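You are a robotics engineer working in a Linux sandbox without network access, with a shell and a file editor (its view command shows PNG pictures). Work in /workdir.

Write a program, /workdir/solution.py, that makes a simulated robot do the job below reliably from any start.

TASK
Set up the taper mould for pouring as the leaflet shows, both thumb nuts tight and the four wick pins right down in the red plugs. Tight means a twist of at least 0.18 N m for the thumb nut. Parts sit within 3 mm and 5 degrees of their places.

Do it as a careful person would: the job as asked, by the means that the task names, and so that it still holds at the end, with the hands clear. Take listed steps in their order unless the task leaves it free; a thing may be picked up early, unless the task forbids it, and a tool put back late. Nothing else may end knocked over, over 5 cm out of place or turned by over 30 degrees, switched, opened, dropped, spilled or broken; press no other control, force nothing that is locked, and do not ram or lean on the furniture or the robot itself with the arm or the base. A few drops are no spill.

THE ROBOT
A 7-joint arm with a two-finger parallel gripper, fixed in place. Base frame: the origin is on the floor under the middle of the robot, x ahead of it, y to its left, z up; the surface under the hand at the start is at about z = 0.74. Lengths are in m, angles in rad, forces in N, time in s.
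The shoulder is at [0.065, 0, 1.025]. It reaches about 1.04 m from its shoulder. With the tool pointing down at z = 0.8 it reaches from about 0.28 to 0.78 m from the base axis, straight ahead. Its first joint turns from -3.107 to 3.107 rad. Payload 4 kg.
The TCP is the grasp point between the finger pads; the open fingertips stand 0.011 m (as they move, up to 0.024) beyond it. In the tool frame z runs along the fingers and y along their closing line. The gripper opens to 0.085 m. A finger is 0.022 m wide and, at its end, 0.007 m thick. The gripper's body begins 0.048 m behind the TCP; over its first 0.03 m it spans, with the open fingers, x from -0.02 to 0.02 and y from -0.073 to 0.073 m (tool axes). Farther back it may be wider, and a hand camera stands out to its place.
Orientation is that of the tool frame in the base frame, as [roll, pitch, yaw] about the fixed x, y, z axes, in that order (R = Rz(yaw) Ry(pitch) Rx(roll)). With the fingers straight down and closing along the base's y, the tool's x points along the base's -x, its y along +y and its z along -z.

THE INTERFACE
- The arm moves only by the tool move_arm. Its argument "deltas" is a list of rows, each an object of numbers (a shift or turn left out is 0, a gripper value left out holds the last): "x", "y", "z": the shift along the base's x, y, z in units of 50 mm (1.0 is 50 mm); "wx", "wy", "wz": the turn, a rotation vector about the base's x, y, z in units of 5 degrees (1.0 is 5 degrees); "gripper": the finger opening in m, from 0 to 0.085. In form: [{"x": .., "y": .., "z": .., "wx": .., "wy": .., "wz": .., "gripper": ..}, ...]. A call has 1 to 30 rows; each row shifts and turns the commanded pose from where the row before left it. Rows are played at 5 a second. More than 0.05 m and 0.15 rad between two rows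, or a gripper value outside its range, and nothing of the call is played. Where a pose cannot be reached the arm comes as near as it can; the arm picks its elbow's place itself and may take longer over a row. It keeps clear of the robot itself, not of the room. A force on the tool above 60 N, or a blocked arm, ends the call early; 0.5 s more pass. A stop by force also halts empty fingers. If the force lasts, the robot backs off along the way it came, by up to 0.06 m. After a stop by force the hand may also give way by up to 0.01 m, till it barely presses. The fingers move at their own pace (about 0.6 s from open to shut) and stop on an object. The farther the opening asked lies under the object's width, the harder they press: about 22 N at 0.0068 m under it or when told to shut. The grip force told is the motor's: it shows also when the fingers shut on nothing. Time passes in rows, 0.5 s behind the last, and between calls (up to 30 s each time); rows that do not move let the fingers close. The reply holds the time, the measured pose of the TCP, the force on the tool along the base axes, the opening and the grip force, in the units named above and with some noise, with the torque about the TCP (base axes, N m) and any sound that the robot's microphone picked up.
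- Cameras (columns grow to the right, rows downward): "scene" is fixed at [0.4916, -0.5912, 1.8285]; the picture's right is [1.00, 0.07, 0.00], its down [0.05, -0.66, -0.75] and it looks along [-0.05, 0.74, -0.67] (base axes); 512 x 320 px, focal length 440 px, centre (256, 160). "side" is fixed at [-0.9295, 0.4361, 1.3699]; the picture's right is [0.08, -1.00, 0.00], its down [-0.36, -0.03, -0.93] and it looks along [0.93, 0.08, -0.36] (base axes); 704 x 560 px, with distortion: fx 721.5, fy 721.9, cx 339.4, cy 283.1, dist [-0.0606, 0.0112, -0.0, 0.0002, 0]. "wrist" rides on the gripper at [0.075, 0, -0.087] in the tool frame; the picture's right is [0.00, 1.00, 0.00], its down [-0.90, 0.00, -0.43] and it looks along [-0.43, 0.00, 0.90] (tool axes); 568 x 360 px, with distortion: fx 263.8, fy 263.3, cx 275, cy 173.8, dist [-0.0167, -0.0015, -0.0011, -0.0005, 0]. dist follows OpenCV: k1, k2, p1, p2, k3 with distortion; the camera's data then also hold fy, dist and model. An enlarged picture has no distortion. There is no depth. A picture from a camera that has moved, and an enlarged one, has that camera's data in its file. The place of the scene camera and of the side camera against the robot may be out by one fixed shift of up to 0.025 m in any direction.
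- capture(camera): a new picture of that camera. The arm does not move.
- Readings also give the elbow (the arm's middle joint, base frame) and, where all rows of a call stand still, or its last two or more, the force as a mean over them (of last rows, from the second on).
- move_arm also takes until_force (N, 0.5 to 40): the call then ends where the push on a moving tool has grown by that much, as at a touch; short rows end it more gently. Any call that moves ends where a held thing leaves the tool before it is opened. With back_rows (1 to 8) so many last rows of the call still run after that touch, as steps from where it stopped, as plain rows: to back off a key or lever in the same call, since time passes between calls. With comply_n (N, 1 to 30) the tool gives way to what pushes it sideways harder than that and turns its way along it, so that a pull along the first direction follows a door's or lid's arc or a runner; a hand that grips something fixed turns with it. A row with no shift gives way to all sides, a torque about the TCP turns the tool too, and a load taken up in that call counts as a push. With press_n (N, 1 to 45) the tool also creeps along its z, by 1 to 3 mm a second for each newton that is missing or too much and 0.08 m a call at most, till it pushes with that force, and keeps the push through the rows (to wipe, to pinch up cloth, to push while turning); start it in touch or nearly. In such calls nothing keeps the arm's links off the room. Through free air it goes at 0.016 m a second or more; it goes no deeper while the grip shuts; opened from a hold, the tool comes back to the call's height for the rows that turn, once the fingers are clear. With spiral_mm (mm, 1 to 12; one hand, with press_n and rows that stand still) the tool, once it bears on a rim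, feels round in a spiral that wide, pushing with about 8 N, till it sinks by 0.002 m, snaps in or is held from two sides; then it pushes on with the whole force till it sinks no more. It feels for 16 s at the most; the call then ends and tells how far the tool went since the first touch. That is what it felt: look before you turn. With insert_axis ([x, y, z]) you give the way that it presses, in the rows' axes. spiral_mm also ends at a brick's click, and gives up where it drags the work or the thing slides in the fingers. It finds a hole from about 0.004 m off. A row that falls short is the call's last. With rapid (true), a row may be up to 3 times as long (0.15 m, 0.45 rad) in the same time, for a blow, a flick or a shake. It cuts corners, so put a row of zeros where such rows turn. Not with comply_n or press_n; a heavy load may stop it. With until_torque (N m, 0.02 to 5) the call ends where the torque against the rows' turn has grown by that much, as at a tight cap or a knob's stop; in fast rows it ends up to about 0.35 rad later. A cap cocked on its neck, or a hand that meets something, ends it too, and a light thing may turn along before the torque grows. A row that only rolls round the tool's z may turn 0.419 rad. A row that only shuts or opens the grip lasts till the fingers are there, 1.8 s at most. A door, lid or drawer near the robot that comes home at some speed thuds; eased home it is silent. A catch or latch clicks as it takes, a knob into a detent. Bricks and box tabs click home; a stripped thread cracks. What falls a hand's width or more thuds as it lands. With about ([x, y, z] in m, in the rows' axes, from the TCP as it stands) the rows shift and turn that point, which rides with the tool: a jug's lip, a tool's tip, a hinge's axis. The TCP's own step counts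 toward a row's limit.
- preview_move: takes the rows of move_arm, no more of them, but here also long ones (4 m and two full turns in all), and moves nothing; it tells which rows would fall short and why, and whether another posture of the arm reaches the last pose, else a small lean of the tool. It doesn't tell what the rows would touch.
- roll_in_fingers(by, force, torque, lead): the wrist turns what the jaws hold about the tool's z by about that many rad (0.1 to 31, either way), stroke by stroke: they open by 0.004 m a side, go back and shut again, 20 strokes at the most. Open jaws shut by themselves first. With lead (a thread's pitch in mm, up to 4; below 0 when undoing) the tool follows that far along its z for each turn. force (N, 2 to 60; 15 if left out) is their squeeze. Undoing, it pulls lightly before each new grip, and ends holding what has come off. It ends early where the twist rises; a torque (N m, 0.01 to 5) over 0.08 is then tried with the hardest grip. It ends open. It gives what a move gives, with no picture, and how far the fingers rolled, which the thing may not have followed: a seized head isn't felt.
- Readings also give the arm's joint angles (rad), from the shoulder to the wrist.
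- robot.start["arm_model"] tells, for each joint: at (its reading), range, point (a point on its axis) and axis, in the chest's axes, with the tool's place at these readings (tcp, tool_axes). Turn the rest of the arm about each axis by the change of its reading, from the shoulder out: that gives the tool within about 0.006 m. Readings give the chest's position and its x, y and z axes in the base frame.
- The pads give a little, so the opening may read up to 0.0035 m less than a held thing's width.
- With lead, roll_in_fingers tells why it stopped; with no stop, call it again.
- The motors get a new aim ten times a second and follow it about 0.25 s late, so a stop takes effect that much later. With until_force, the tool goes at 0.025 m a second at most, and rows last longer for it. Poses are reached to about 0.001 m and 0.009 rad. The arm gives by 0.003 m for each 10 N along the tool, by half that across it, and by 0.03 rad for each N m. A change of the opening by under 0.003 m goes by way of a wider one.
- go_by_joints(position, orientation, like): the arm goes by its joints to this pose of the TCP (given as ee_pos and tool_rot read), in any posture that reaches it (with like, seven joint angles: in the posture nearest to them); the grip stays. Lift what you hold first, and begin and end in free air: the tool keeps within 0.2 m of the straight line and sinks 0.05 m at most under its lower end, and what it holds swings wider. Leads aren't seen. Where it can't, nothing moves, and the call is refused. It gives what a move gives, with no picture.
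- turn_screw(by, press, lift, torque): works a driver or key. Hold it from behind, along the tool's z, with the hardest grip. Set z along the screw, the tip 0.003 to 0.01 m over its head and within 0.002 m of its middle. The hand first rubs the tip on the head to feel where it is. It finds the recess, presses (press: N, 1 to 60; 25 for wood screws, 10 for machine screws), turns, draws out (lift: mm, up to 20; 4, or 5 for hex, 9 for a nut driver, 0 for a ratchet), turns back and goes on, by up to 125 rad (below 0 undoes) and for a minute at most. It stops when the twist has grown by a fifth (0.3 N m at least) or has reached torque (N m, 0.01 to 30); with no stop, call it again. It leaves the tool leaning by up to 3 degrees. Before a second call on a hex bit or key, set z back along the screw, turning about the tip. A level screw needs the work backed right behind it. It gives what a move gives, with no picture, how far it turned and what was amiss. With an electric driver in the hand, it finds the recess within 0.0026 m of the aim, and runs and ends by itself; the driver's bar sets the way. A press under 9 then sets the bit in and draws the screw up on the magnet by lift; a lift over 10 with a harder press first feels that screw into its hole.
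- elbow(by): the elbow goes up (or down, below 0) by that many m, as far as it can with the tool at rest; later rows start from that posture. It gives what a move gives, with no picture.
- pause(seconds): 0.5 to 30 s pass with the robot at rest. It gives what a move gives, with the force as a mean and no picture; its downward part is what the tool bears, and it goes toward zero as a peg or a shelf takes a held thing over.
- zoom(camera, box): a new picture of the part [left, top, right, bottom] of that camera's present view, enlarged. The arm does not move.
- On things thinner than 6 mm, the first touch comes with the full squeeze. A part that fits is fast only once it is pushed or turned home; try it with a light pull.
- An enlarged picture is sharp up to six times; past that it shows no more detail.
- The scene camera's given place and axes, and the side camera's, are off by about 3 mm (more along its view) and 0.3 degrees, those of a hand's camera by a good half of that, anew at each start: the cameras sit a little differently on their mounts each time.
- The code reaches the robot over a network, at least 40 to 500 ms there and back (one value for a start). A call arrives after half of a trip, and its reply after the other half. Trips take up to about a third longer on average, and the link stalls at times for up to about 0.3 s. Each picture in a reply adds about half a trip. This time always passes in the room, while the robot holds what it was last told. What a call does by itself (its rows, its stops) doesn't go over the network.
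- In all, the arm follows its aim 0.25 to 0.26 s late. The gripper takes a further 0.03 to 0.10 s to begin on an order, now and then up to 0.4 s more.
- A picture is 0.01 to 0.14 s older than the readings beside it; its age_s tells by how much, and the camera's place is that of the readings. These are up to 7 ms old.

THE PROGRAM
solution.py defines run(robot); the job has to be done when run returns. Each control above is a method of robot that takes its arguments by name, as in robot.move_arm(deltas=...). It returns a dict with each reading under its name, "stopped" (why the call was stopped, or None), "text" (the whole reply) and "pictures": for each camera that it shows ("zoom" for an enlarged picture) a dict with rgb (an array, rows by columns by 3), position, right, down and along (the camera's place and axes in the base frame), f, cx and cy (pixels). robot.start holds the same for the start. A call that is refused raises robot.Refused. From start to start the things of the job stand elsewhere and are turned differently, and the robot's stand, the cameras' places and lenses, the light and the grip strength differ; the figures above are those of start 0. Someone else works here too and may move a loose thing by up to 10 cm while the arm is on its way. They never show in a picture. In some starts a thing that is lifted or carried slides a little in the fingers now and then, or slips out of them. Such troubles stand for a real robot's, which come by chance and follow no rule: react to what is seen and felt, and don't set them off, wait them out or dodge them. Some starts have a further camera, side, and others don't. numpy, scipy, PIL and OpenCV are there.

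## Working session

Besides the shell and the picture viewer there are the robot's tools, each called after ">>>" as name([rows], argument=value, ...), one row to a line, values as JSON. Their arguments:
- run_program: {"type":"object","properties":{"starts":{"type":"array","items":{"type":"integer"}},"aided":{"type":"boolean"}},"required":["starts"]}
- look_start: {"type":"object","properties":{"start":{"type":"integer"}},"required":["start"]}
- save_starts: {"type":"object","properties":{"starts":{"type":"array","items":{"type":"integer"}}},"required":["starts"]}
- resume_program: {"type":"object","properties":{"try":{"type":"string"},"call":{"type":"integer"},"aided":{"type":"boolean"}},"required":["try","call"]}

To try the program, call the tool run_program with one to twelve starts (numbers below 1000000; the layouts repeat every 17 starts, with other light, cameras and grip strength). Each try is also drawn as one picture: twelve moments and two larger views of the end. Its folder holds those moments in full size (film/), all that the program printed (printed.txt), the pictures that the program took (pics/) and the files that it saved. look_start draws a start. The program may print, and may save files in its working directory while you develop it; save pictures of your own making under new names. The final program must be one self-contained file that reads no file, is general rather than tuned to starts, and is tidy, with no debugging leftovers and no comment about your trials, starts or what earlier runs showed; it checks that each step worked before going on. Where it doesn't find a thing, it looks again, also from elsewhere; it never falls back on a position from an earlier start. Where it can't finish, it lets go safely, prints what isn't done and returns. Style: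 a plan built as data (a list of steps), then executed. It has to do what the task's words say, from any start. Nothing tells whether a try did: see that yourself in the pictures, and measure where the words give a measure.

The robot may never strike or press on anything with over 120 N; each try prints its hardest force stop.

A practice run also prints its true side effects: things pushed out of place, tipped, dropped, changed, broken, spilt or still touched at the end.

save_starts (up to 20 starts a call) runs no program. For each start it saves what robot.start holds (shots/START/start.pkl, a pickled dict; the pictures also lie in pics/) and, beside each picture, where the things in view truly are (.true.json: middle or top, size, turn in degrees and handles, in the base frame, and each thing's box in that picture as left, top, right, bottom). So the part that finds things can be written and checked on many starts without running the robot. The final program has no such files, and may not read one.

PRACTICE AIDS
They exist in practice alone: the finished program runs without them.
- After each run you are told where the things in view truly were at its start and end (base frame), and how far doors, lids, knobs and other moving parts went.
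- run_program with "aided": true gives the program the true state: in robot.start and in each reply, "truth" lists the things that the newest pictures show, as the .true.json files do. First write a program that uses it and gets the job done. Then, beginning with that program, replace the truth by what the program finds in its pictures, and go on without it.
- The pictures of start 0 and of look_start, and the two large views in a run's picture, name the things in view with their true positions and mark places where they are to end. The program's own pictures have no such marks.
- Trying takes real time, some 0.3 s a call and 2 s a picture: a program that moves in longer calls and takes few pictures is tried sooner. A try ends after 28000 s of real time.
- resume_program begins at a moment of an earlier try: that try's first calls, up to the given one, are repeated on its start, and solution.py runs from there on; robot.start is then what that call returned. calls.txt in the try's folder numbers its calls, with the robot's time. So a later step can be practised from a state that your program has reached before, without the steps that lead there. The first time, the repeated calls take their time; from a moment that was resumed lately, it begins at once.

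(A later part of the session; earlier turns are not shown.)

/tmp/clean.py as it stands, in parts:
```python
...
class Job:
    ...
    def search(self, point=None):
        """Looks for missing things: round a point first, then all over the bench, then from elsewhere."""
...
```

```bash
cd /workdir; grep -n -B16 "did not close on the guide" runs/025_start{144,147,151}/trace.txt | grep -v "fit \(tube\|pin\|nut\|plug\|head\)" | cut -d/ -f2- | cut -c10-210
```

```text
144/trace.txt-518-> place ('guide', 0)
144/trace.txt-519-> fetch ('guide', 0)
144/trace.txt-520-> take ('guide', [636.0, -327.0, 754.0], 4) cost 3.4 tilt 4/0 open 38
144/trace.txt-521-   #410 t951 move[18]  p [ 635.8 -327.8  936.1] F [ 0.5  0.2  0.0] w37.9 j2 0.9 j3 0.5 j7 -0.9 
144/trace.txt-522-   #411 t952 elbo[0] {'by': 0.3} p [ 635.8 -327.7  936.3] F [ 0.0  0.0  0.6] w37.9 j2 0.9 j3 0.3 j7 -0.9 
144/trace.txt-523-     fit guide pics [413] q0.99 d [ 0.1  0.3  0.7] rot [ 0.1  0.2  0.0] foot11.7 err [-0.6  0.2 -1.3] i128
144/trace.txt-524-     fit guide pics [413] q0.99 d [-0.0 -0.0  0.0] rot [-0.0  0.0 -0.0] foot11.7 err [-0.6  0.2 -1.3] i129
144/trace.txt-525-     fit guide pics [413] q0.99 d [-0.0 -0.0  0.0] rot [-0.0  0.0 -0.0] foot11.7 err [-0.6  0.2 -1.3] i130
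144/trace.txt-526-   #414 t959 move[8] {'until_force': 6} p [ 632.8 -326.1  810.0] F [-0.4  0.0  0.2] w37.9 j2 1.0 j3 0.2 j7 -0.9 
144/trace.txt-527-     fit guide pics [413, 415] q0.99 d [ 0.3 -0.1  0.8] rot [-0.2  0.3 -0.0] foot12.5 err [-0.4  0.1 -0.5] i131
144/trace.txt-528-     fit guide pics [413, 415] q0.98 d [-0.2  0.0 -0.3] rot [-0.0 -0.0  0.0] foot12.2 err [-0.6  0.1 -0.8] i132
144/trace.txt-529-     fit guide pics [415] q0.98 d [ 0.2  0.1  0.1] rot [-0.1 -0.1  0.0] foot12.3 err [-0.3  0.2 -0.7] i133
144/trace.txt-530-   #416 t962 move[4] {'until_force': 6} p [ 635.7 -327.0  781.3] F [ 0.1 -0.3 -0.3] w37.9 j2 1.1 j3 0.3 j7 -0.9 
144/trace.txt-531-   #417 t964 move[2]  p [ 636.9 -326.8  783.8] F [ 0.8  1.0  3.2] w0.0 j2 1.1 j3 0.3 j7 -0.9 
144/trace.txt-532-   #418 t966 move[2]  p [ 636.5 -326.0  782.8] F [ 0.8  0.3  1.5] w38.0 j2 1.1 j3 0.3 j7 -0.9 
144/trace.txt:533:!! Setback the fingers did not close on the guide

144/trace.txt-567-> fetch ('guide', 0)
144/trace.txt-568-> take ('guide', [616.0, -326.0, 755.0], 0) cost 2.5 tilt 0/0 open 38
144/trace.txt-569-   #460 t1063 move[16]  p [ 615.2 -326.5  924.4] F [-0.2  0.2  0.4] w38.3 j2 1.0 j3 -0.4 j7 1.9 
144/trace.txt-570-   #461 t1064 elbo[0] {'by': 0.3} p [ 615.1 -326.5  924.4] F [-0.5  0.7  0.3] w38.3 j2 0.9 j3 -0.4 j7 2.0 
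144/trace.txt-571-     fit guide pics [463] q0.99 d [ 0.2  0.1  0.1] rot [ 0.1  0.1  0.0] foot11.9 err [-1.0  0.1 -1.1] i137
144/trace.txt-572-     fit guide pics [463] q0.99 d [ 0.0  0.0  0.1] rot [-0.0  0.0  0.0] foot12.0 err [-1.0  0.1 -1.0] i138
144/trace.txt-573-     fit guide pics [463] q0.99 d [-0.0  0.0 -0.0] rot [-0.0  0.0 -0.0] foot12.0 err [-1.0  0.1 -1.0] i139
144/trace.txt-574-   #464 t1071 move[7] {'until_force': 6} p [ 614.0 -325.5  808.4] F [-0.5  0.5 -0.2] w38.3 j2 1.0 j3 -0.3 j7 1.9 
144/trace.txt-575-     fit guide pics [463, 465] q1.00 d [ 0.2  0.2  0.3] rot [-0.0 -0.0 -0.0] foot12.3 err [-0.9  0.4 -0.7] i140
144/trace.txt-576-     fit guide pics [463, 465] q1.00 d [-0.0  0.0  0.1] rot [-0.0 -0.0  0.0] foot12.4 err [-0.9  0.4 -0.6] i141
144/trace.txt-577-     fit guide pics [465] q1.00 d [ 0.1  0.2  0.2] rot [-0.0  0.0 -0.0] foot12.5 err [-0.8  0.6 -0.5] i142
144/trace.txt-578-   #466 t1074 move[4] {'until_force': 6} p [ 615.5 -324.9  781.8] F [ 0.1 -0.3 -0.3] w38.3 j2 1.1 j3 -0.3 j7 1.9 
144/trace.txt-579-   #467 t1076 move[2] {'until_force': 6} p [ 617.3 -325.1  781.8] F [-0.6  0.0  0.2] w38.3 j2 1.1 j3 -0.3 j7 1.9 
144/trace.txt-580-   #468 t1077 move[2] {'until_force': 6} p [ 616.0 -325.7  781.8] F [-0.1  0.3 -0.4] w38.3 j2 1.1 j3 -0.3 j7 1.9 
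144/trace.txt-581-   #469 t1083 move[2]  p [ 616.7 -326.0  783.7] F [ 0.3 -0.7  2.4] w0.0 j2 1.1 j3 -0.3 j7 1.9 
144/trace.txt-582-   #470 t1084 move[2]  p [ 616.6 -325.9  782.5] F [ 0.0 -0.3  2.6] w38.2 j2 1.1 j3 -0.3 j7 1.9 
144/trace.txt:583:!! Setback the fingers did not close on the guide

147/trace.txt-472-> place ('guide', 0)
147/trace.txt-473-> fetch ('guide', 0)
147/trace.txt-474-> take ('guide', [567.0, 402.0, 754.0], 5) cost 5.4 tilt 5/0 open 38
147/trace.txt-475-   #349 t902 move[17]  p [ 592.4  374.0  938.8] F [ 0.9 -0.5  0.6] w38.2 j2 0.9 j3 0.5 j7 -1.2 
147/trace.txt-476-   #350 t904 elbo[0] {'by': 0.3} p [ 592.5  373.9  938.9] F [-0.2  0.5 -0.5] w38.2 j2 0.9 j3 0.4 j7 -1.2 
147/trace.txt-477-     fit guide pics [352] q0.99 d [ 0.3  0.1  0.7] rot [ 0.0  0.1 -0.0] foot12.0 err [-0.2  0.4 -1.0] i122
147/trace.txt-478-     fit guide pics [352] q0.99 d [ 0.0 -0.0  0.0] rot [-0.0 -0.0 -0.0] foot12.1 err [-0.2  0.4 -0.9] i123
147/trace.txt-479-     fit guide pics [352] q0.99 d [ 0.0 -0.0  0.0] rot [-0.0  0.0 -0.0] foot12.1 err [-0.2  0.4 -0.9] i124
147/trace.txt-480-   #353 t912 move[8] {'until_force': 6} p [ 595.6  370.8  808.0] F [-0.3 -0.8 -0.2] w38.2 j2 1.0 j3 0.4 j7 -1.1 
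147/trace.txt-481-     fit guide pics [352, 354] q0.99 d [ 0.1  0.0  0.4] rot [-0.7  0.5  0.0] foot12.4 err [-0.1  0.4 -0.6] i125
147/trace.txt-482-     fit guide pics [352, 354] q0.99 d [-0.0 -0.0  0.0] rot [-0.0  0.0 -0.0] foot12.4 err [-0.1  0.4 -0.6] i126
147/trace.txt-483-     fit guide pics [354] q1.00 d [ 0.1  0.1  0.2] rot [ 0.0  0.1 -0.0] foot12.7 err [ 0.0  0.5 -0.3] i127
147/trace.txt-484-   #355 t915 move[4] {'until_force': 6} p [ 595.6  373.4  780.3] F [-0.3  0.6 -0.2] w38.2 j2 1.0 j3 0.4 j7 -1.1 
147/trace.txt-485-   #356 t917 move[2]  p [ 597.5  374.3  783.5] F [ 0.2 -0.2  3.4] w0.0 j2 1.0 j3 0.4 j7 -1.1 
147/trace.txt-486-   #357 t918 move[2]  p [ 596.5  373.7  780.6] F [ 0.3 -0.5  0.9] w38.0 j2 1.0 j3 0.4 j7 -1.2 
147/trace.txt:487:!! Setback the fingers did not close on the guide

151/trace.txt-665-> place ('guide', 0)
151/trace.txt-666-> fetch ('guide', 0)
151/trace.txt-667-> take ('guide', [642.0, -212.0, 754.0], 5) cost 3.6 tilt 5/0 open 38
151/trace.txt-668-   #533 t1311 move[21]  p [ 639.5 -211.3  936.5] F [-0.6 -0.5 -0.2] w37.7 j2 0.8 j3 0.6 j7 -1.0 
151/trace.txt-669-   #534 t1312 elbo[0] {'by': 0.3} p [ 639.5 -211.4  936.6] F [-0.7 -1.3  0.0] w37.7 j2 0.8 j3 0.5 j7 -1.0 
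151/trace.txt-670-     fit guide pics [536] q0.97 d [-0.9 -0.7  1.0] rot [-0.1 -0.3  0.2] foot11.5 err [ 0.5  0.2 -1.5] i166
151/trace.txt-671-     fit guide pics [536] q0.97 d [-0.0 -0.0  0.1] rot [-0.0 -0.0 -0.0] foot11.6 err [ 0.5  0.2 -1.4] i167
151/trace.txt-672-     fit guide pics [536] q0.97 d [-0.0 -0.0  0.1] rot [-0.1 -0.1 -0.0] foot11.8 err [ 0.5  0.2 -1.2] i168
151/trace.txt-673-   #537 t1320 move[8] {'until_force': 6} p [ 639.1 -213.3  809.8] F [ 0.5 -0.2 -0.2] w37.7 j2 0.9 j3 0.4 j7 -1.0 
151/trace.txt-674-     fit guide pics [536, 538] q0.98 d [-0.5  0.2  0.3] rot [-0.2 -2.4 -0.0] foot12.0 err [-0.0  0.3 -1.1] i169
151/trace.txt-675-     fit guide pics [536, 538] q0.98 d [ 0.0 -0.0  0.0] rot [-0.0 -0.1  0.0] foot12.0 err [-0.0  0.3 -1.0] i170
151/trace.txt-676-     fit guide pics [538] q1.00 d [-0.2  0.3 -0.1] rot [ 0.0  0.4  0.0] foot11.9 err [-0.2  0.6 -1.1] i171
151/trace.txt-677-   #539 t1322 move[4] {'until_force': 6} p [ 637.6 -211.8  780.5] F [-0.4 -0.3 -0.3] w37.7 j2 0.9 j3 0.4 j7 -0.9 
151/trace.txt-678-   #540 t1324 move[2]  p [ 638.5 -212.0  783.2] F [ 0.4 -0.2  3.3] w0.1 j2 0.9 j3 0.4 j7 -0.9 
151/trace.txt-679-   #541 t1326 move[2]  p [ 638.2 -211.9  783.2] F [-0.9 -0.1  0.1] w37.8 j2 0.9 j3 0.4 j7 -0.9 
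151/trace.txt:680:!! Setback the fingers did not close on the guide
```

```bash
cd /workdir; cat > /tmp/grips.py <<'EOF'
import re,glob,sys,collections
rows=[]
for f in sorted(glob.glob('/workdir/runs/0[12][5-9]_*/trace.txt')):
    L=open(f).read().split('\n'); 
    for i,l in enumerate(L):
        m=re.match(r"> take \('(\w+)', \[(.*?)\], (\d+)\) cost ([\d.]+) tilt (\d+)/(\d+) open (\d+)",l)
        if not m: continue
        z=None; out='?'; op=int(m[7]); t0=None
        for k in L[i+1:]:
            g=re.search(r"#\d+ t(\d+) move\[2\]  p \[(.*?)\].* w([\d.]+)",k)
            if g and z is None and float(g[3])<op-4: z=prev; w=float(g[3]); t0=int(g[1])
            p=re.search(r"#\d+ t(\d+) \w+\[\d+\].* p \[(.*?)\]",k)
            if p: prev=float(p[2].split()[2]); t=int(p[1])
            if k.startswith('**'): out='practice'; break
            if k.startswith('!!'): out=k[11:]; break
            if k.startswith('> let_go'): out='ok'; break
        if z is not None: rows.append((m[1],int(m[3]),int(m[5]),int(m[6]),round(z-float(m[2].split(',')[2]),1),z,w,out,f.split('/')[3],t-t0))
for kind in sys.argv[1:]:
    R=[r for r in rows if r[0]==kind]
    print(kind,len(R))
    c=collections.defaultdict(lambda:[0,0])
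    for r in R:
        key=(r[1]//20*20,r[2]//10*10,round(r[4]/2)*2); c[key][r[7] not in('ok','practice')]+=1
    print('  (lean,tilt,dz):ok/bad',{k:tuple(v) for k,v in sorted(c.items())})
    for r in R:
        if r[7] not in('ok','practice'): print('    ',r)
EOF
python3 /tmp/grips.py plug tube head guide nut pin
```

```text
plug 159
  (lean,tilt,dz):ok/bad {(0, 0, 20): (0, 1), (0, 0, 22): (5, 0), (0, 0, 24): (87, 1), (0, 0, 26): (46, 1), (0, 0, 28): (7, 0), (0, 0, 30): (1, 0), (0, 10, 20): (2, 0), (0, 10, 22): (3, 0), (0, 10, 28): (1, 0), (0, 30, 20): (1, 0), (0, 30, 22): (0, 1), (0, 30, 24): (2, 0)}
     ('plug', 0, 30, 30, 22.7, 768.7, 28.8, 'the plug has left the fingers', '017_start116', 6)
     ('plug', 1, 1, 0, 23.8, 769.8, 29.1, 'the plug has left the fingers', '019_start124', 6)
     ('plug', 1, 1, 0, 20.6, 767.6, 29.1, 'the plug sits badly in the fingers', '019_start128', 8)
     ('plug', 0, 0, 0, 25.3, 771.3, 28.8, 'the hand met something on its way down', '025_start143', 18)
tube 183
  (lean,tilt,dz):ok/bad {(0, 0, 42): (2, 0), (0, 0, 44): (17, 2), (0, 0, 46): (78, 4), (0, 0, 48): (40, 2), (0, 0, 50): (3, 0), (0, 10, 44): (4, 0), (0, 10, 46): (11, 0), (0, 10, 48): (4, 0), (0, 10, 50): (1, 0), (0, 30, 42): (1, 0), (0, 30, 44): (3, 0), (0, 30, 46): (1, 0), (40, 0, 34): (1, 0), (80, 0, 22): (1, 1), (80, 30, 18): (2, 0), (80, 30, 20): (1, 0), (80, 30, 26): (0, 1), (80, 40, 14): (1, 0), (80, 40, 16): (1, 0), (100, 10, 14): (1, 0)}
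     ('tube', 1, 1, 0, 46.1, 829.1, 26.0, 'the tube has left the fingers', '017_start107', 3)
     ('tube', 0, 0, 0, 43.9, 828.9, 25.6, 'the tube has left the fingers', '017_start116', 8)
     ('tube', 0, 0, 0, 45.3, 829.3, 26.2, 'the tube has left the fingers', '019_start121', 7)
     ('tube', 0, 0, 0, 47.8, 829.8, 25.9, 'the tube has left the fingers', '019_start123', 2)
     ('tube', 1, 1, 0, 46.4, 829.4, 25.3, 'the tube has left the fingers', '019_start126', 3)
     ('tube', 90, 0, 0, 21.7, 773.7, 25.3, 'the tube has left the fingers', '019_start134', 3)
     ('tube', 0, 0, 0, 44.9, 828.9, 25.9, 'the tube has left the fingers', '019_start134', 6)
     ('tube', 0, 0, 0, 46.6, 829.6, 25.1, 'the tube has left the fingers', '025_start144', 3)
     ('tube', 1, 1, 0, 47.4, 829.4, 26.0, 'the tube has left the fingers', '025_start151', 3)
     ('tube', 90, 30, 60, 26.5, 773.5, 25.2, 'the tube has left the fingers', '025_start151', 23)
head 56
  (lean,tilt,dz):ok/bad {(0, 0, 20): (2, 0), (0, 0, 22): (20, 2), (0, 0, 24): (8, 0), (0, 0, 30): (2, 0), (0, 10, 22): (2, 0), (0, 10, 24): (1, 0), (0, 10, 26): (4, 0), (0, 10, 28): (3, 0), (0, 10, 30): (3, 0), (0, 10, 32): (4, 0), (0, 30, 22): (1, 0), (0, 30, 24): (0, 1), (0, 30, 30): (1, 0), (0, 30, 32): (1, 0), (0, 40, 32): (1, 0)}
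     ('head', 0, 30, 30, 23.0, 766.0, 48.2, 'the arm did not get there', '019_start120', 18)
     ('head', 0, 0, 0, 21.4, 765.4, 47.9, 'the head has left the fingers', '025_start143', 4)
     ('head', 0, 0, 0, 22.4, 765.4, 48.0, 'the head has left the fingers', '025_start145', 3)
guide 40
  (lean,tilt,dz):ok/bad {(0, 0, 22): (11, 0), (0, 0, 24): (7, 1), (0, 0, 26): (12, 3), (0, 0, 28): (1, 2), (0, 10, 22): (1, 0), (0, 10, 24): (2, 0)}
     ('guide', 1, 1, 0, 23.9, 766.9, 19.9, 'the guide has left the fingers', '019_start134', 5)
     ('guide', 4, 4, 0, 27.3, 781.3, 0.0, 'the fingers did not close on the guide', '025_start144', 2)
     ('guide', 0, 0, 0, 26.8, 781.8, 0.0, 'the fingers did not close on the guide', '025_start144', 1)
     ('guide', 4, 4, 0, 27.5, 780.5, 20.2, 'the guide has left the fingers', '025_start145', 7)
     ('guide', 5, 5, 0, 26.3, 780.3, 0.0, 'the fingers did not close on the guide', '025_start147', 1)
     ('guide', 5, 5, 0, 26.5, 780.5, 0.1, 'the fingers did not close on the guide', '025_start151', 2)
nut 74
  (lean,tilt,dz):ok/bad {(0, 0, 16): (1, 0), (0, 0, 18): (20, 1), (0, 0, 20): (40, 2), (0, 0, 22): (7, 0), (0, 0, 24): (1, 0), (0, 10, 20): (2, 0)}
     ('nut', 1, 1, 0, 18.5, 766.5, 25.8, 'the nut has left the fingers', '025_start142', 2)
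     ('nut', 1, 1, 0, 19.2, 766.2, 25.4, 'the nut has left the fingers', '025_start145', 5)
     ('nut', 0, 0, 0, 19.7, 766.7, 24.9, 'the nut has left the fingers', '025_start150', 3)
pin 156
  (lean,tilt,dz):ok/bad {(0, 0, 12): (4, 0), (0, 0, 14): (11, 0), (0, 0, 16): (44, 1), (0, 0, 18): (33, 0), (0, 0, 20): (28, 0), (60, 20, 14): (1, 0), (80, 0, 18): (1, 0), (80, 0, 22): (1, 0), (80, 0, 24): (11, 0), (80, 0, 30): (0, 1), (80, 10, 20): (2, 0), (80, 10, 22): (0, 1), (80, 10, 24): (0, 1), (80, 10, 28): (0, 2), (80, 40, 22): (5, 0), (80, 40, 24): (2, 0), (80, 40, 30): (0, 2), (80, 40, 32): (0, 2), (80, 40, 34): (0, 1), (100, 10, 24): (1, 0), (100, 20, 22): (1, 0)}
     ('pin', 86, 41, 45, 33.4, 779.4, 0.0, 'the fingers did not close on the pin', '017_start103', 2)
     ('pin', 86, 41, 45, 29.4, 775.4, 0.0, 'the fingers did not close on the pin', '017_start103', 2)
     ('pin', 88, 43, 45, 31.0, 776.0, 0.0, 'the fingers did not close on the pin', '017_start115', 1)
     ('pin', 88, 43, 45, 30.5, 776.5, 0.0, 'the fingers did not close on the pin', '017_start118', 1)
     ('pin', 88, 43, 45, 31.6, 777.6, 0.0, 'the fingers did not close on the pin', '017_start118', 1)
     ('pin', 1, 1, 0, 16.1, 883.1, 12.7, 'the pin has left the fingers', '019_start124', 8)
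     ('pin', 88, 2, 0, 29.6, 774.6, 0.0, 'the fingers did not close on the pin', '019_start127', 2)
     ('pin', 87, 15, 0, 28.7, 774.7, 0.2, 'the fingers did not close on the pin', '025_start140', 1)
     ('pin', 86, 15, 0, 27.8, 773.8, 0.0, 'the fingers did not close on the pin', '025_start140', 1)
     ('pin', 89, 15, 0, 22.9, 768.9, 12.1, 'the pin has left the fingers', '025_start140', 2)
     ('pin', 87, 15, 0, 24.0, 770.0, 0.0, 'the fingers did not close on the pin', '025_start140', 2)
```

```bash
cd /workdir; n=$(grep -n "place ('pin', 69)" runs/025_start140/trace.txt | head -1 | cut -d: -f1); tail -n +$n runs/025_start140/trace.txt | awk '/^> inspect/{skip=1} /^> (search|place|study|take|fetch)/{skip=0} !skip' | grep -v "find \|elbo\| w85\.\|stock" | cut -c1-175 | head -150
```

```text
> place ('pin', 69)
> fetch ('pin', 69)
> stage ('pin', [374.0, 263.0, 747.0], 87)
> drag ('pin', [374.0, 263.0, 747.0], 87)
   #581 t1638 move[24]  p [ 372.5  261.9  939.4] F [-0.1 -0.5  0.1] w0.0 j2 0.3 j3 0.1 j7 -1.3 
   #582 t1646 move[18] {'until_force': 3} p [ 371.7  259.8  779.0] F [ 0.2 -0.4  0.5] w0.0 j2 0.7 j3 -0.1 j7 -0.4 stopped in row 18: the force on the tool changed by as much a
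   #583 t1647 move[2]  p [ 371.9  259.6  778.7] F [-0.7 -1.6  4.6] w0.0 j2 0.7 j3 -0.1 j7 -0.4 
   #584 t1651 move[19] {'until_force': 10} p [ 421.3  213.3  777.6] F [ 0.2 -0.5 -0.4] w0.0 j2 0.7 j3 0.0 j7 -0.6 
   #585 t1654 move[4] {'until_force': 20} p [ 420.4  213.0  817.6] F [-1.0  0.2 -0.3] w0.0 j2 0.6 j3 0.1 j7 -0.7 
> study ('pin', [414.0, 224.0, 747.0], 87)
     examine pin pics 587 593 c10 cpu10 q1.01 [ 381.0  258.0  747.0] l87 e1;
> search
> stage ('pin', [381.0, 258.0, 747.0], 87)
> drag ('pin', [381.0, 258.0, 747.0], 87)
   #594 t1692 move[15]  p [ 369.4  250.0  930.2] F [ 0.1  0.4  0.1] w0.0 j2 0.8 j3 0.1 j7 -0.3 
   #595 t1700 move[18] {'until_force': 3} p [ 369.9  251.3  768.0] F [-0.3  0.6  0.3] w0.0 j2 1.1 j3 0.1 j7 -0.2 
   #596 t1704 move[19] {'until_force': 10} p [ 433.1  278.2  770.9] F [-3.7 -1.3  7.0] w0.0 j2 1.2 j3 0.1 j7 -0.3 
   #597 t1706 move[4] {'until_force': 20} p [ 433.4  278.1  807.5] F [-0.5  0.2 -0.4] w0.0 j2 1.2 j3 0.1 j7 -0.3 
> study ('pin', [433.0, 280.0, 747.0], 87)
     examine pin pics 599 605 c11 cpu1 q0.96 [ 437.0  281.0  747.0] l86 e2;
> search
> stage ('pin', [437.0, 281.0, 747.0], 86)
> take ('pin', [437.0, 281.0, 747.0], 86) cost 2.2 tilt 16/0 open 22
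   #606 t1738 move[27]  p [ 444.3  279.3  937.1] F [ 0.0 -0.8  0.7] w22.0 j2 0.6 j3 0.4 j7 0.7 
     fit pin pics [609] q0.83 d [ 0.0  0.0 -0.5] rot [ 0.2 -0.1  0.5] foot-1.0 err [ 0.0  0.2 -1.7] i206
     fit pin pics [609] q0.89 d [ 0.7  0.5 -0.0] rot [ 0.0 -0.0  0.0] foot1.2 err [ 0.7  0.7  0.6] i207
     fit pin pics [609] q0.89 d [-0.0 -0.0 -0.1] rot [ 0.1 -0.1  0.0] foot1.3 err [ 0.7  0.6  0.5] i208
   #610 t1747 move[8] {'until_force': 6} p [ 445.7  278.9  808.8] F [-0.5 -0.1  0.0] w22.0 j2 0.8 j3 0.1 j7 0.7 
     fit pin pics [609, 611] q0.93 d [-0.7 -0.6 -2.9] rot [ 0.2 -0.1  0.1] foot-1.2 err [-0.0  0.1 -2.1] i209
     fit pin pics [609, 611] q0.80 d [ 0.8  0.6 -0.0] rot [ 0.0 -0.0 -0.2] foot1.2 err [ 0.9  0.6  0.3] i210
     fit pin pics [611] q0.97 d [ 0.3 -0.0 -0.7] rot [-0.0  0.0  0.2] foot0.5 err [ 1.0  0.7 -0.4] i211
   #612 t1750 move[5] {'until_force': 6} p [ 441.0  277.9  770.5] F [ 0.0 -0.8 -0.3] w22.0 j2 0.8 j3 0.1 j7 0.7 
   #613 t1751 move[2] {'until_force': 6} p [ 443.1  280.3  769.9] F [-0.3  0.7  0.1] w22.0 j2 0.8 j3 0.1 j7 0.7 
   #614 t1752 move[2] {'until_force': 6} p [ 444.5  279.9  768.8] F [-0.8 -0.5  0.1] w22.0 j2 0.8 j3 0.1 j7 0.7 
   #615 t1753 move[2] {'until_force': 6} p [ 444.3  279.9  768.9] F [-0.6 -0.5  0.1] w22.0 j2 0.8 j3 0.1 j7 0.7 
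   #616 t1754 move[2] {'until_force': 6} p [ 442.9  279.3  768.0] F [-0.6  0.4 -1.6] w22.0 j2 0.8 j3 0.1 j7 0.7 
   #617 t1755 move[2]  p [ 443.0  279.3  768.1] F [ 0.3  0.0  0.5] w12.6 j2 0.8 j3 0.1 j7 0.7 
   #618 t1758 move[5] {'until_force': 20} p [ 443.4  279.6  818.4] F [ 0.1  0.2 -0.4] w12.6 j2 0.8 j3 0.1 j7 0.7 
> set_down
   #619 t1765 move[28]  p [ 533.5  171.4  941.8] F [ 0.0  0.2 -0.1] w12.6 j2 0.6 j3 -0.2 j7 2.3 
   #620 t1766 move[6]  p [ 533.2  170.6  941.6] F [-0.1 -0.2 -0.6] w12.6 j2 0.6 j3 -0.2 j7 2.3 
   #621 t1774 move[20] {'until_force': 5} p [ 531.8  169.3  768.9] F [-0.7  0.4  0.4] w12.6 j2 0.8 j3 -0.2 j7 2.3 stopped in row 19: the force on the tool changed by as much a
> let_go
   #622 t1776 move[2]  p [ 531.8  169.3  768.8] F [ 0.9 -0.6 -0.1] w20.9 j2 0.8 j3 -0.2 j7 2.3 
   #623 t1778 move[5] {'until_force': 20} p [ 534.2  170.0  813.9] F [-0.7  0.1 -0.2] w20.9 j2 0.7 j3 -0.2 j7 2.3 
> take ('pin', [532.0, 169.0, 748.0], 90) cost 10.7 tilt 45/45 open 31
   #624 t1785 move[25]  p [ 489.1  145.4  988.8] F [ 0.0 -0.1  0.4] w30.7 j2 0.3 j3 0.3 j7 0.3 
     fit pin pics [626] q0.87 d [ 0.3  0.9 -0.0] rot [-0.2 -0.5 -0.4] foot7.9 err [-0.3  1.1  3.4] i212
     fit pin pics [626] q0.85 d [-0.0 -0.0  0.0] rot [-0.0 -0.0  0.0] foot5.4 err [-0.3  1.1  0.9] i213
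     fit pin pics [626] q0.85 d [-0.0  0.0  0.1] rot [-0.1 -0.1  0.0] foot5.2 err [-0.3  1.1  0.8] i214
   #627 t1795 move[30]  p [ 548.1  162.3  939.4] F [ 0.6  0.5  0.8] w30.7 j2 1.2 j3 -0.8 j7 2.3 
   #628 t1796 move[8] {'until_force': 6} p [ 548.1  162.3  939.4] F [ 0.4  0.2  0.0] w30.7 j2 1.2 j3 -0.8 j7 2.3 
!! Setback the hand met something on its way down
> recover
   #629 t1797 move[5] {'until_force': 20} p [ 546.9  162.5  946.8] F [ 0.1  0.6  0.4] w30.7 j2 1.2 j3 -0.6 j7 2.4 
> search
> study ('pin', [532.0, 170.0, 745.0], 89)
     examine pin pics 662 669 c13 cpu1 q1.00 [ 532.0  170.0  746.0] l87 e2;
> place ('pin', 69)
> fetch ('pin', 69)
> stage ('pin', [532.0, 170.0, 746.0], 87)
> take ('pin', [532.0, 170.0, 746.0], 87) cost 2.3 tilt 15/0 open 31
   #670 t1903 move[30]  p [ 519.4  167.1  936.1] F [-0.2  0.1 -0.5] w30.5 j2 0.4 j3 -0.1 j7 -0.3 
   #671 t1904 move[4]  p [ 525.6  165.1  937.5] F [ 0.4  0.6 -0.7] w30.5 j2 0.4 j3 -0.0 j7 -0.4 
     fit pin pics [673] q0.94 d [ 0.1  0.2  0.1] rot [-0.2 -0.6 -0.5] foot-1.5 err [ 0.2  1.2 -2.0] i229
     fit pin pics [673] q0.95 d [ 0.5 -0.5 -0.0] rot [-0.0 -0.0 -0.1] foot1.2 err [ 0.7  0.8  0.7] i230
     fit pin pics [673] q0.95 d [-0.0  0.0 -0.2] rot [-0.1 -0.2 -0.0] foot0.6 err [ 0.7  0.8  0.3] i231
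   #674 t1911 move[8] {'until_force': 6} p [ 527.1  165.4  808.8] F [ 0.6 -0.2  0.1] w30.5 j2 0.6 j3 -0.1 j7 -0.3 
     fit pin pics [673, 675] q0.92 d [-0.5  0.4 -2.8] rot [-0.2 -0.6 -0.0] foot-3.0 err [ 0.3  1.2 -2.8] i232
     fit pin pics [673, 675] q0.74 d [ 0.9 -0.8 -0.0] rot [-0.0 -0.0 -0.3] foot1.1 err [ 1.3  0.7  1.4] i233
     fit pin pics [675] q0.89 d [ 0.1 -0.3 -1.1] rot [ 0.1  0.1 -0.4] foot0.3 err [ 1.5  0.7  0.5] i234
   #676 t1914 move[5] {'until_force': 6} p [ 524.4  164.8  774.4] F [-0.1  0.2  0.1] w30.5 j2 0.7 j3 -0.1 j7 -0.3 
   #677 t1915 move[2] {'until_force': 6} p [ 525.4  165.6  774.7] F [ 0.8 -0.6 -0.4] w30.5 j2 0.7 j3 -0.1 j7 -0.3 
   #678 t1916 move[2] {'until_force': 6} p [ 525.7  164.9  774.7] F [ 0.9  1.4  0.4] w30.5 j2 0.7 j3 -0.1 j7 -0.3 
   #679 t1918 move[2]  p [ 526.8  164.9  775.8] F [ 0.9 -0.1  3.1] w0.2 j2 0.7 j3 -0.1 j7 -0.3 
   #680 t1919 move[2]  p [ 526.3  165.0  774.4] F [-0.1 -0.2  0.3] w30.7 j2 0.7 j3 -0.1 j7 -0.3 
!! Setback the fingers did not close on the pin
> recover
   #681 t1922 move[5] {'until_force': 20} p [ 525.9  163.3  823.8] F [-0.4  1.2  0.0] w30.7 j2 0.6 j3 -0.1 j7 -0.4 
> search
> study ('pin', [532.0, 170.0, 745.0], 88)
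     examine pin pics 714 721 c15 cpu3 q0.96 [ 532.0  170.0  746.0] l86 e2;
> place ('pin', 69)
> fetch ('pin', 69)
> stage ('pin', [532.0, 170.0, 746.0], 86)
> take ('pin', [532.0, 170.0, 746.0], 86) cost 2.3 tilt 15/0 open 31
   #722 t2024 move[30]  p [ 523.8  178.2  939.8] F [ 0.6  0.0  0.6] w30.5 j2 0.6 j3 0.0 j7 -0.8 
   #723 t2025 move[4]  p [ 529.3  177.2  938.4] F [ 0.7  0.1 -0.7] w30.5 j2 0.6 j3 0.0 j7 -0.9 
     fit pin pics [725] q0.92 d [ 0.2 -0.1  0.2] rot [-0.2 -0.5  1.3] foot-1.7 err [-0.3 -0.7 -2.0] i248
     fit pin pics [725] q0.92 d [ 0.7  0.0 -0.0] rot [-0.0 -0.0  0.0] foot1.2 err [ 0.4 -0.7  0.9] i249
     fit pin pics [725] q0.92 d [-0.0  0.0 -0.1] rot [-0.1 -0.2  0.0] foot0.7 err [ 0.4 -0.7  0.6] i250
   #726 t2032 move[8] {'until_force': 6} p [ 531.8  177.5  807.5] F [ 0.8 -0.3 -0.1] w30.5 j2 0.8 j3 0.0 j7 -1.0 
     fit pin pics [725, 727] q0.90 d [-0.6 -0.2 -2.8] rot [-0.2 -0.4 -0.1] foot-2.7 err [-0.1 -0.8 -2.4] i251
     fit pin pics [725, 727] q0.68 d [ 0.9  0.0 -0.0] rot [ 0.0  0.0 -0.1] foot1.2 err [ 0.7 -0.7  1.4] i252
     fit pin pics [727] q0.84 d [ 0.4 -0.1 -1.0] rot [ 0.1  0.1 -0.1] foot0.4 err [ 1.2 -0.8  0.5] i253
   #728 t2035 move[5] {'until_force': 6} p [ 530.8  176.4  773.5] F [-0.2  0.2 -0.5] w30.5 j2 0.9 j3 0.1 j7 -1.0 
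   #729 t2036 move[2] {'until_force': 6} p [ 530.6  177.0  773.8] F [-0.4  0.5  0.5] w30.5 j2 0.9 j3 0.1 j7 -1.0 
   #730 t2038 move[2]  p [ 531.4  177.8  775.8] F [ 0.6  1.0  4.0] w0.0 j2 0.9 j3 0.1 j7 -1.0 
   #731 t2039 move[2]  p [ 531.1  176.8  773.9] F [ 0.8  1.4  0.0] w30.7 j2 0.9 j3 0.1 j7 -1.0 
!! Setback the fingers did not close on the pin
> recover
   #732 t2042 move[5] {'until_force': 20} p [ 531.3  177.1  824.3] F [ 0.1  0.4  0.0] w30.7 j2 0.8 j3 0.0 j7 -1.0 
> search
> study ('pin', [531.0, 166.0, 746.0], 88)
     examine pin pics 766 773 c17 cpu5 q0.93 [ 531.0  165.0  746.0] l89 e2;
> place ('pin', 69)
> fetch ('pin', 69)
> stage ('pin', [531.0, 165.0, 746.0], 89)
> take ('pin', [531.0, 165.0, 746.0], 89) cost 2.4 tilt 15/0 open 31
   #774 t2145 move[13]  p [ 525.9  174.0  936.3] F [ 1.1  0.8  0.9] w30.3 j2 0.7 j3 -0.3 j7 2.1 
     fit pin pics [776] q0.96 d [-0.4 -0.1 -0.4] rot [ 0.0  0.1 -0.2] foot4.6 err [-0.8  1.3  0.8] i269
     fit pin pics [776] q0.96 d [ 0.2 -0.1 -0.0] rot [ 0.0  0.0 -0.0] foot3.9 err [-0.6  1.2  0.1] i270
     fit pin pics [776] q0.96 d [ 0.0 -0.0 -0.0] rot [ 0.0  0.1  0.0] foot3.9 err [-0.6  1.1  0.1] i271
   #777 t2152 move[8] {'until_force': 6} p [ 524.8  172.7  805.6] F [-0.6 -0.7  0.2] w30.3 j2 0.8 j3 -0.2 j7 2.0 
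     fit pin pics [776, 778] q0.96 d [ 0.1 -0.0 -0.1] rot [-0.0 -0.1  0.0] foot3.6 err [-0.5  1.1 -0.1] i272
     fit pin pics [776, 778] q0.96 d [-0.1  0.0 -0.0] rot [-0.0 -0.0 -0.0] foot3.7 err [-0.6  1.2  0.0] i273
     fit pin pics [778] q0.96 d [ 0.1  0.0 -0.1] rot [-0.0 -0.1 -0.0] foot3.5 err [-0.5  1.2 -0.1] i274
   #779 t2155 move[5] {'until_force': 6} p [ 526.5  173.7  768.9] F [ 0.1  0.1  0.3] w30.3 j2 0.9 j3 -0.2 j7 2.0 
   #780 t2156 move[2]  p [ 526.9  173.7  769.9] F [ 0.4  0.4  3.1] w12.1 j2 0.9 j3 -0.2 j7 2.0 
   #781 t2158 move[5] {'until_force': 20} p [ 526.1  173.1  774.8] F [ 1.1 -0.2  0.8] w0.1 j2 0.9 j3 -0.2 j7 2.0 stopped in row 2: the held thing left the tool; the commanded 
!! Setback the pin has left the fingers
> recover
   #782 t2160 move[5] {'until_force': 20} p [ 525.1  174.6  825.2] F [ 1.0 -0.1  0.2] w0.1 j2 0.8 j3 -0.2 j7 2.0 
> search
> study ('pin', [528.0, 161.0, 746.0], 88)
     examine pin pics 821 828 c19 cpu1 q0.97 [ 528.0  160.0  746.0] l87 e1;
> place ('pin', 69)
> fetch ('pin', 69)
> stage ('pin', [528.0, 160.0, 746.0], 87)
> take ('pin', [528.0, 160.0, 746.0], 87) cost 2.5 tilt 15/0 open 31
   #829 t2277 move[13]  p [ 523.9  170.5  936.1] F [ 0.1 -0.2 -0.4] w30.7 j2 0.7 j3 -0.4 j7 2.0 
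     fit pin pics [831] q0.93 d [-0.1 -0.2 -0.4] rot [ 0.0  0.1 -0.3] foot1.2 err [ 0.1  0.6 -0.9] i290
     fit pin pics [831] q0.93 d [-0.0  0.0 -0.0] rot [ 0.0  0.0  0.0] foot1.3 err [ 0.1  0.6 -0.8] i291
     fit pin pics [831] q0.93 d [ 0.0 -0.0 -0.1] rot [ 0.0  0.0 -0.0] foot1.3 err [ 0.1  0.6 -0.9] i292
   #832 t2284 move[8] {'until_force': 6} p [ 522.7  167.9  804.5] F [ 0.4  0.1  0.6] w30.7 j2 0.9 j3 -0.3 j7 1.9 
     fit pin pics [831, 833] q0.90 d [-0.0  0.0  0.2] rot [ 0.0  0.1  0.1] foot1.7 err [ 0.1  0.6 -0.6] i293
     fit pin pics [831, 833] q0.90 d [ 0.1 -0.1  0.0] rot [ 0.0  0.0 -0.0] foot1.3 err [ 0.2  0.5 -0.9] i294
     fit pin pics [833] q0.91 d [ 0.1 -0.1 -0.1] rot [-0.0 -0.0  0.1] foot1.2 err [ 0.3  0.2 -1.0] i295
   #834 t2286 move[5] {'until_force': 6} p [ 525.0  167.8  769.9] F [-0.1 -0.7  0.2] w30.7 j2 0.9 j3 -0.3 j7 1.9 
   #835 t2288 move[2] {'until_force': 6} p [ 525.3  169.7  770.0] F [ 0.0 -0.7 -0.1] w30.7 j2 0.9 j3 -0.3 j7 1.9 
   #836 t2289 move[2] {'until_force': 6} p [ 523.8  168.8  770.0] F [ 0.3  0.2  0.5] w30.7 j2 0.9 j3 -0.3 j7 1.9 
   #837 t2290 move[2]  p [ 526.3  171.3  776.2] F [ 0.8  0.9  0.4] w0.0 j2 0.9 j3 -0.3 j7 1.9 stopped in row 2: the held thing left the tool; the commanded pose is now the mea
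   #838 t2292 move[2]  p [ 526.2  171.2  776.1] F [ 0.3 -0.3  0.4] w31.1 j2 0.9 j3 -0.3 j7 1.9 
!! Setback the fingers did not close on the pin
> recover
   #839 t2294 move[5] {'until_force': 20} p [ 525.5  169.7  826.5] F [-0.1 -0.7 -1.2] w31.1 j2 0.8 j3 -0.3 j7 1.9 
> search
> study ('pin', [530.0, 166.0, 745.0], 88)
     examine pin pics 873 880 c21 cpu1 q1.01 [ 531.0  166.0  746.0] l87 e1;
> place ('pin', 69)
```

```bash
cd /workdir; grep -n "#62[4-9] " runs/025_start140/trace.txt | cut -c1-200; echo; grep -h -B1 " elbo" runs/025_*/trace.txt | grep -o "j2 .* j7" | awk 'NR%2==1{a=$4;b=$2} NR%2==0{print b,a,$4}' | sort | uniq -c | sort -k3,3n | awk '{printf "%s:%s>%s(%s)  ", $2,$3,$4,$1} END{print ""}'; for r in runs/025_*; do echo $r $(grep -o "j3 [-0-9.]*" $r/trace.txt | awk '{if($2<m)m=$2; if($2>M)M=$2} END{print m,M}') elbow $(grep -c " elbo" $r/trace.txt) go_b $(grep -c " go_b" $r/trace.txt) refused $(grep -c "REFUSED" $r/trace.txt); done
```

```text
885:   #624 t1785 move[25]  p [ 489.1  145.4  988.8] F [ 0.0 -0.1  0.4] w30.7 j2 0.3 j3 0.3 j7 0.3 
889:   #627 t1795 move[30]  p [ 548.1  162.3  939.4] F [ 0.6  0.5  0.8] w30.7 j2 1.2 j3 -0.8 j7 2.3 
890:   #628 t1796 move[8] {'until_force': 6} p [ 548.1  162.3  939.4] F [ 0.4  0.2  0.0] w30.7 j2 1.2 j3 -0.8 j7 2.3 
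893:   #629 t1797 move[5] {'until_force': 20} p [ 546.9  162.5  946.8] F [ 0.1  0.6  0.4] w30.7 j2 1.2 j3 -0.6 j7 2.4 

0.8:-1.4>-0.3(1)  0.4:-1.1>-0.8(1)  0.7:-1.1>-0.5(1)  0.7:-1.1>-0.7(1)  0.7:-1.1>-1.2(1)  0.7:-1.1>-1.3(1)  0.7:-1.1>-1.5(1)  0.7:-1.1>-1.0(3)  0.7:-1.1>-1.1(8)  0.4:-1.0>-0.5(1)  0.6:-1.0>-0.8(1)  0.7:-1.0>-0.2(1)  0.7:-1.0>-0.7(1)  0.7:-1.0>-0.9(1)  0.7:-1.0>-1.0(1)  0.9:-1.0>-1.0(1)  0.7:-1.0>-0.8(3)  0.4:-0.9>-0.7(1)  0.6:-0.9>-0.3(1)  0.6:-0.9>-0.6(1)  0.6:-0.9>-1.2(1)  0.8:-0.9>-0.4(1)  0.8:-0.9>-0.9(1)  0.9:-0.9>-0.6(1)  1.0:-0.9>-0.3(1)  0.2:-0.8>-0.8(1)  0.2:-0.8>-0.9(1)  0.6:-0.8>-0.3(1)  0.6:-0.8>-0.8(1)  1.0:-0.8>-0.1(1)  1.0:-0.8>-0.4(1)  0.7:-0.8>-0.4(2)  0.8:-0.8>-0.4(5)  0.2:-0.7>-0.7(1)  0.2:-0.7>-1.1(1)  0.3:-0.7>-0.4(1)  0.5:-0.7>-0.2(1)  0.5:-0.7>-0.7(1)  0.7:-0.7>-0.0(1)  0.7:-0.7>-0.3(1)  0.8:-0.7>-0.7(1)  0.9:-0.7>-0.2(1)  0.9:-0.7>-0.3(1)  0.3:-0.7>-0.9(2)  0.6:-0.7>-0.4(2)  0.7:-0.7>-0.1(3)  0.6:-0.7>-0.6(4)  0.4:-0.7>-0.6(5)  0.6:-0.7>-0.7(5)  0.6:-0.7>-1.1(5)  -0.0:-0.6>0.5(1)  0.3:-0.6>-0.3(1)  0.3:-0.6>-0.8(1)  0.4:-0.6>-0.3(1)  0.6:-0.6>-0.4(1)  0.6:-0.6>-0.6(1)  0.7:-0.6>-0.3(1)  0.8:-0.6>-0.0(1)  0.8:-0.6>-0.3(1)  0.9:-0.6>-0.1(1)  1.0:-0.6>-0.1(1)  1.0:-0.6>-0.4(1)  1.2:-0.6>-0.4(1)  0.2:-0.6>-0.6(2)  0.5:-0.6>-0.5(2)  0.8:-0.6>-0.4(2)  0.9:-0.6>-0.4(2)  1.0:-0.6>-0.2(2)  0.1:-0.6>-0.6(3)  0.6:-0.6>-0.1(3)  0.3:-0.6>-0.6(5)  0.5:-0.6>-0.4(6)  0.1:-0.5>-0.5(1)  0.2:-0.5>-0.6(1)  0.2:-0.5>-0.7(1)  0.2:-0.5>-0.8(1)  0.3:-0.5>-0.6(1)  0.3:-0.5>-0.8(1)  0.4:-0.5>-0.1(1)  0.4:-0.5>-0.3(1)  0.4:-0.5>-0.9(1)  0.4:-0.5>-1.1(1)  0.4:-0.5>0.4(1)  0.5:-0.5>-0.3(1)  0.5:-0.5>-0.5(1)  0.5:-0.5>-0.6(1)  0.5:-0.5>-0.7(1)  0.5:-0.5>-0.9(1)  0.6:-0.5>-0.3(1)  0.6:-0.5>-0.4(1)  0.6:-0.5>-0.6(1)  0.6:-0.5>-0.8(1)  0.8:-0.5>-0.2(1)  0.8:-0.5>-0.4(1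)  0.9:-0.5>-0.3(1)  0.9:-0.5>-0.4(1)  1.0:-0.5>-0.1(1)  0.4:-0.5>-0.2(2)  0.7:-0.5>-0.4(2)  0.3:-0.5>-0.5(3)  0.6:-0.5>-0.2(3)  0.6:-0.5>-0.5(3)  0.2:-0.5>-0.5(4)  0.5:-0.5>-0.2(4)  -0.0:-0.4>0.4(1)  0.1:-0.4>-0.4(1)  0.3:-0.4>-0.5(1)  0.3:-0.4>0.5(1)  0.4:-0.4>-0.7(1)  0.4:-0.4>-0.8(1)  0.4:-0.4>0.4(1)  0.5:-0.4>-0.1(1)  0.5:-0.4>0.6(1)  0.6:-0.4>-0.6(1)  0.6:-0.4>0.4(1)  0.7:-0.4>-0.3(1)  0.7:-0.4>-0.6(1)  0.8:-0.4>-0.3(1)  0.9:-0.4>-0.5(1)  1.2:-0.4>-0.6(1)  0.2:-0.4>-0.5(2)  0.3:-0.4>-0.4(2)  0.5:-0.4>-0.2(2)  0.5:-0.4>0.5(2)  0.6:-0.4>-0.2(2)  0.9:-0.4>-0.3(3)  0.9:-0.4>-0.2(4)  0.7:-0.4>-0.5(6)  0.3:-0.3>-0.6(1)  0.5:-0.3>-0.4(1)  0.5:-0.3>0.5(1)  0.6:-0.3>-0.6(1)  0.6:-0.3>-0.7(1)  0.6:-0.3>0.4(1)  0.6:-0.3>0.5(1)  0.6:-0.3>0.6(1)  0.7:-0.3>-1.1(1)  0.9:-0.3>-0.4(1)  0.9:-0.3>-0.9(1)  0.4:-0.3>0.6(2)  0.5:-0.3>-0.5(2)  0.6:-0.3>-1.1(2)  0.8:-0.3>-0.5(2)  0.8:-0.3>0.5(2)  0.4:-0.3>0.4(4)  0.4:-0.2>-0.7(1)  0.4:-0.2>0.4(1)  0.4:-0.2>0.6(1)  0.5:-0.2>-0.7(1)  0.5:-0.2>0.5(1)  0.6:-0.2>-0.6(1)  0.6:-0.2>0.6(1)  0.8:-0.2>-0.4(1)  0.8:-0.2>-0.6(1)  0.8:-0.2>0.8(1)  0.9:-0.2>0.5(1)  1.0:-0.2>0.5(1)  0.5:-0.2>0.4(2)  0.7:-0.2>-1.0(4)  0.5:-0.1>0.5(1)  0.6:-0.1>-0.5(1)  0.6:-0.1>0.6(1)  0.7:-0.1>0.5(1)  0.5:-0.0>0.4(1)  0.3:-0.0>0.5(2)  0.5:0.1>-0.4(1)  0.5:0.1>-0.5(1)  0.8:0.1>-0.7(1)  1.1:0.1>-0.6(1)  0.5:0.2>-0.6(1)  0.5:0.2>0.4(1)  0.6:0.2>-0.4(1)  0.6:0.2>-0.5(1)  0.6:0.2>-0.6(1)  0.5:0.2>-0.4(2)  0.5:0.2>-0.5(2)  0.4:0.3>-0.7(1)  0.4:0.3>-0.8(1)  0.4:0.3>0.4(1)  0.4:0.3>0.5(1)  0.5:0.3>0.5(1)  0.5:0.3>0.8(1)  0.6:0.3>-0.4(1)  0.6:0.3>0.6(1)  0.9:0.3>-0.4(1)  1.1:0.3>-0.5(1)  0.0:0.4>0.4(1)  0.1:0.4>-0.4(1)  0.1:0.4>0.4(1)  0.2:0.4>-0.5(1)  0.2:0.4>0.4(1)  0.2:0.4>0.6(1)  0.3:0.4>-0.4(1)  0.3:0.4>0.5(1)  0.4:0.4>-0.6(1)  0.4:0.4>-1.1(1)  0.5:0.4>-0.7(1)  0.5:0.4>0.2(1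)  0.6:0.4>-0.5(1)  0.6:0.4>0.3(1)  0.6:0.4>0.4(1)  0.8:0.4>0.4(1)  0.9:0.4>-0.7(1)  0.9:0.4>0.2(1)  1.1:0.4>0.5(1)  0.3:0.4>0.4(2)  0.4:0.4>0.4(2)  0.5:0.4>0.6(2)  0.6:0.4>0.2(2)  1.1:0.4>0.4(2)  0.5:0.4>0.5(8)  0.5:0.4>0.4(18)  0.2:0.5>-0.5(1)  0.2:0.5>0.7(1)  0.3:0.5>-0.6(1)  0.3:0.5>0.4(1)  0.3:0.5>0.7(1)  0.4:0.5>-0.7(1)  0.4:0.5>0.1(1)  0.5:0.5>-0.5(1)  0.5:0.5>0.4(1)  0.5:0.5>0.6(1)  0.5:0.5>0.8(1)  0.5:0.5>1.0(1)  0.6:0.5>0.2(1)  0.7:0.5>0.3(1)  0.8:0.5>0.4(1)  1.0:0.5>0.3(1)  1.0:0.5>0.4(1)  1.1:0.5>0.3(1)  0.1:0.5>0.5(2)  0.5:0.5>-0.7(2)  1.1:0.5>0.5(2)  0.2:0.5>0.5(3)  0.5:0.5>0.3(3)  0.5:0.5>0.1(4)  0.3:0.5>0.5(5)  0.5:0.5>0.2(5)  0.4:0.5>0.5(7)  0.5:0.5>0.5(19)  0.3:0.6>-0.5(1)  0.3:0.6>-0.6(1)  0.4:0.6>0.2(1)  0.4:0.6>0.3(1)  0.4:0.6>0.6(1)  0.7:0.6>0.5(1)  0.8:0.6>0.5(1)  1.1:0.6>0.4(1)  0.2:0.6>-0.5(2)  0.5:0.6>0.2(2)  0.5:0.6>0.5(3)  0.5:0.6>0.3(5)  0.3:0.6>0.6(6)  0.2:0.7>0.7(1)  0.2:0.7>0.8(1)  0.5:0.7>0.6(2)  0.5:0.7>0.5(3)  0.3:0.8>0.4(1)  0.3:0.8>0.5(2)  0.3:0.8>0.6(3)  0.6:0.8>0.2(3)  0.3:0.9>0.8(1)  
runs/025_start140 -1.1 1.4 elbow 44 go_b 4 refused 0
runs/025_start141 -1.1 0.8 elbow 52 go_b 5 refused 3
runs/025_start142 -1.1 2.2 elbow 36 go_b 10 refused 0
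runs/025_start143 -1.2 0.6 elbow 26 go_b 4 refused 2
runs/025_start144 -1.1 0.9 elbow 34 go_b 0 refused 0
runs/025_start145 -1.5 1.0 elbow 50 go_b 0 refused 0
runs/025_start146 -1.1 2.2 elbow 23 go_b 5 refused 0
runs/025_start147 -1.3 0.6 elbow 43 go_b 0 refused 0
runs/025_start148 -1.1 1.1 elbow 18 go_b 0 refused 0
runs/025_start149 -1.2 2.1 elbow 37 go_b 5 refused 0
runs/025_start150 -1.4 0.6 elbow 42 go_b 0 refused 0
runs/025_start151 -1.1 1.0 elbow 47 go_b 4 refused 0
```

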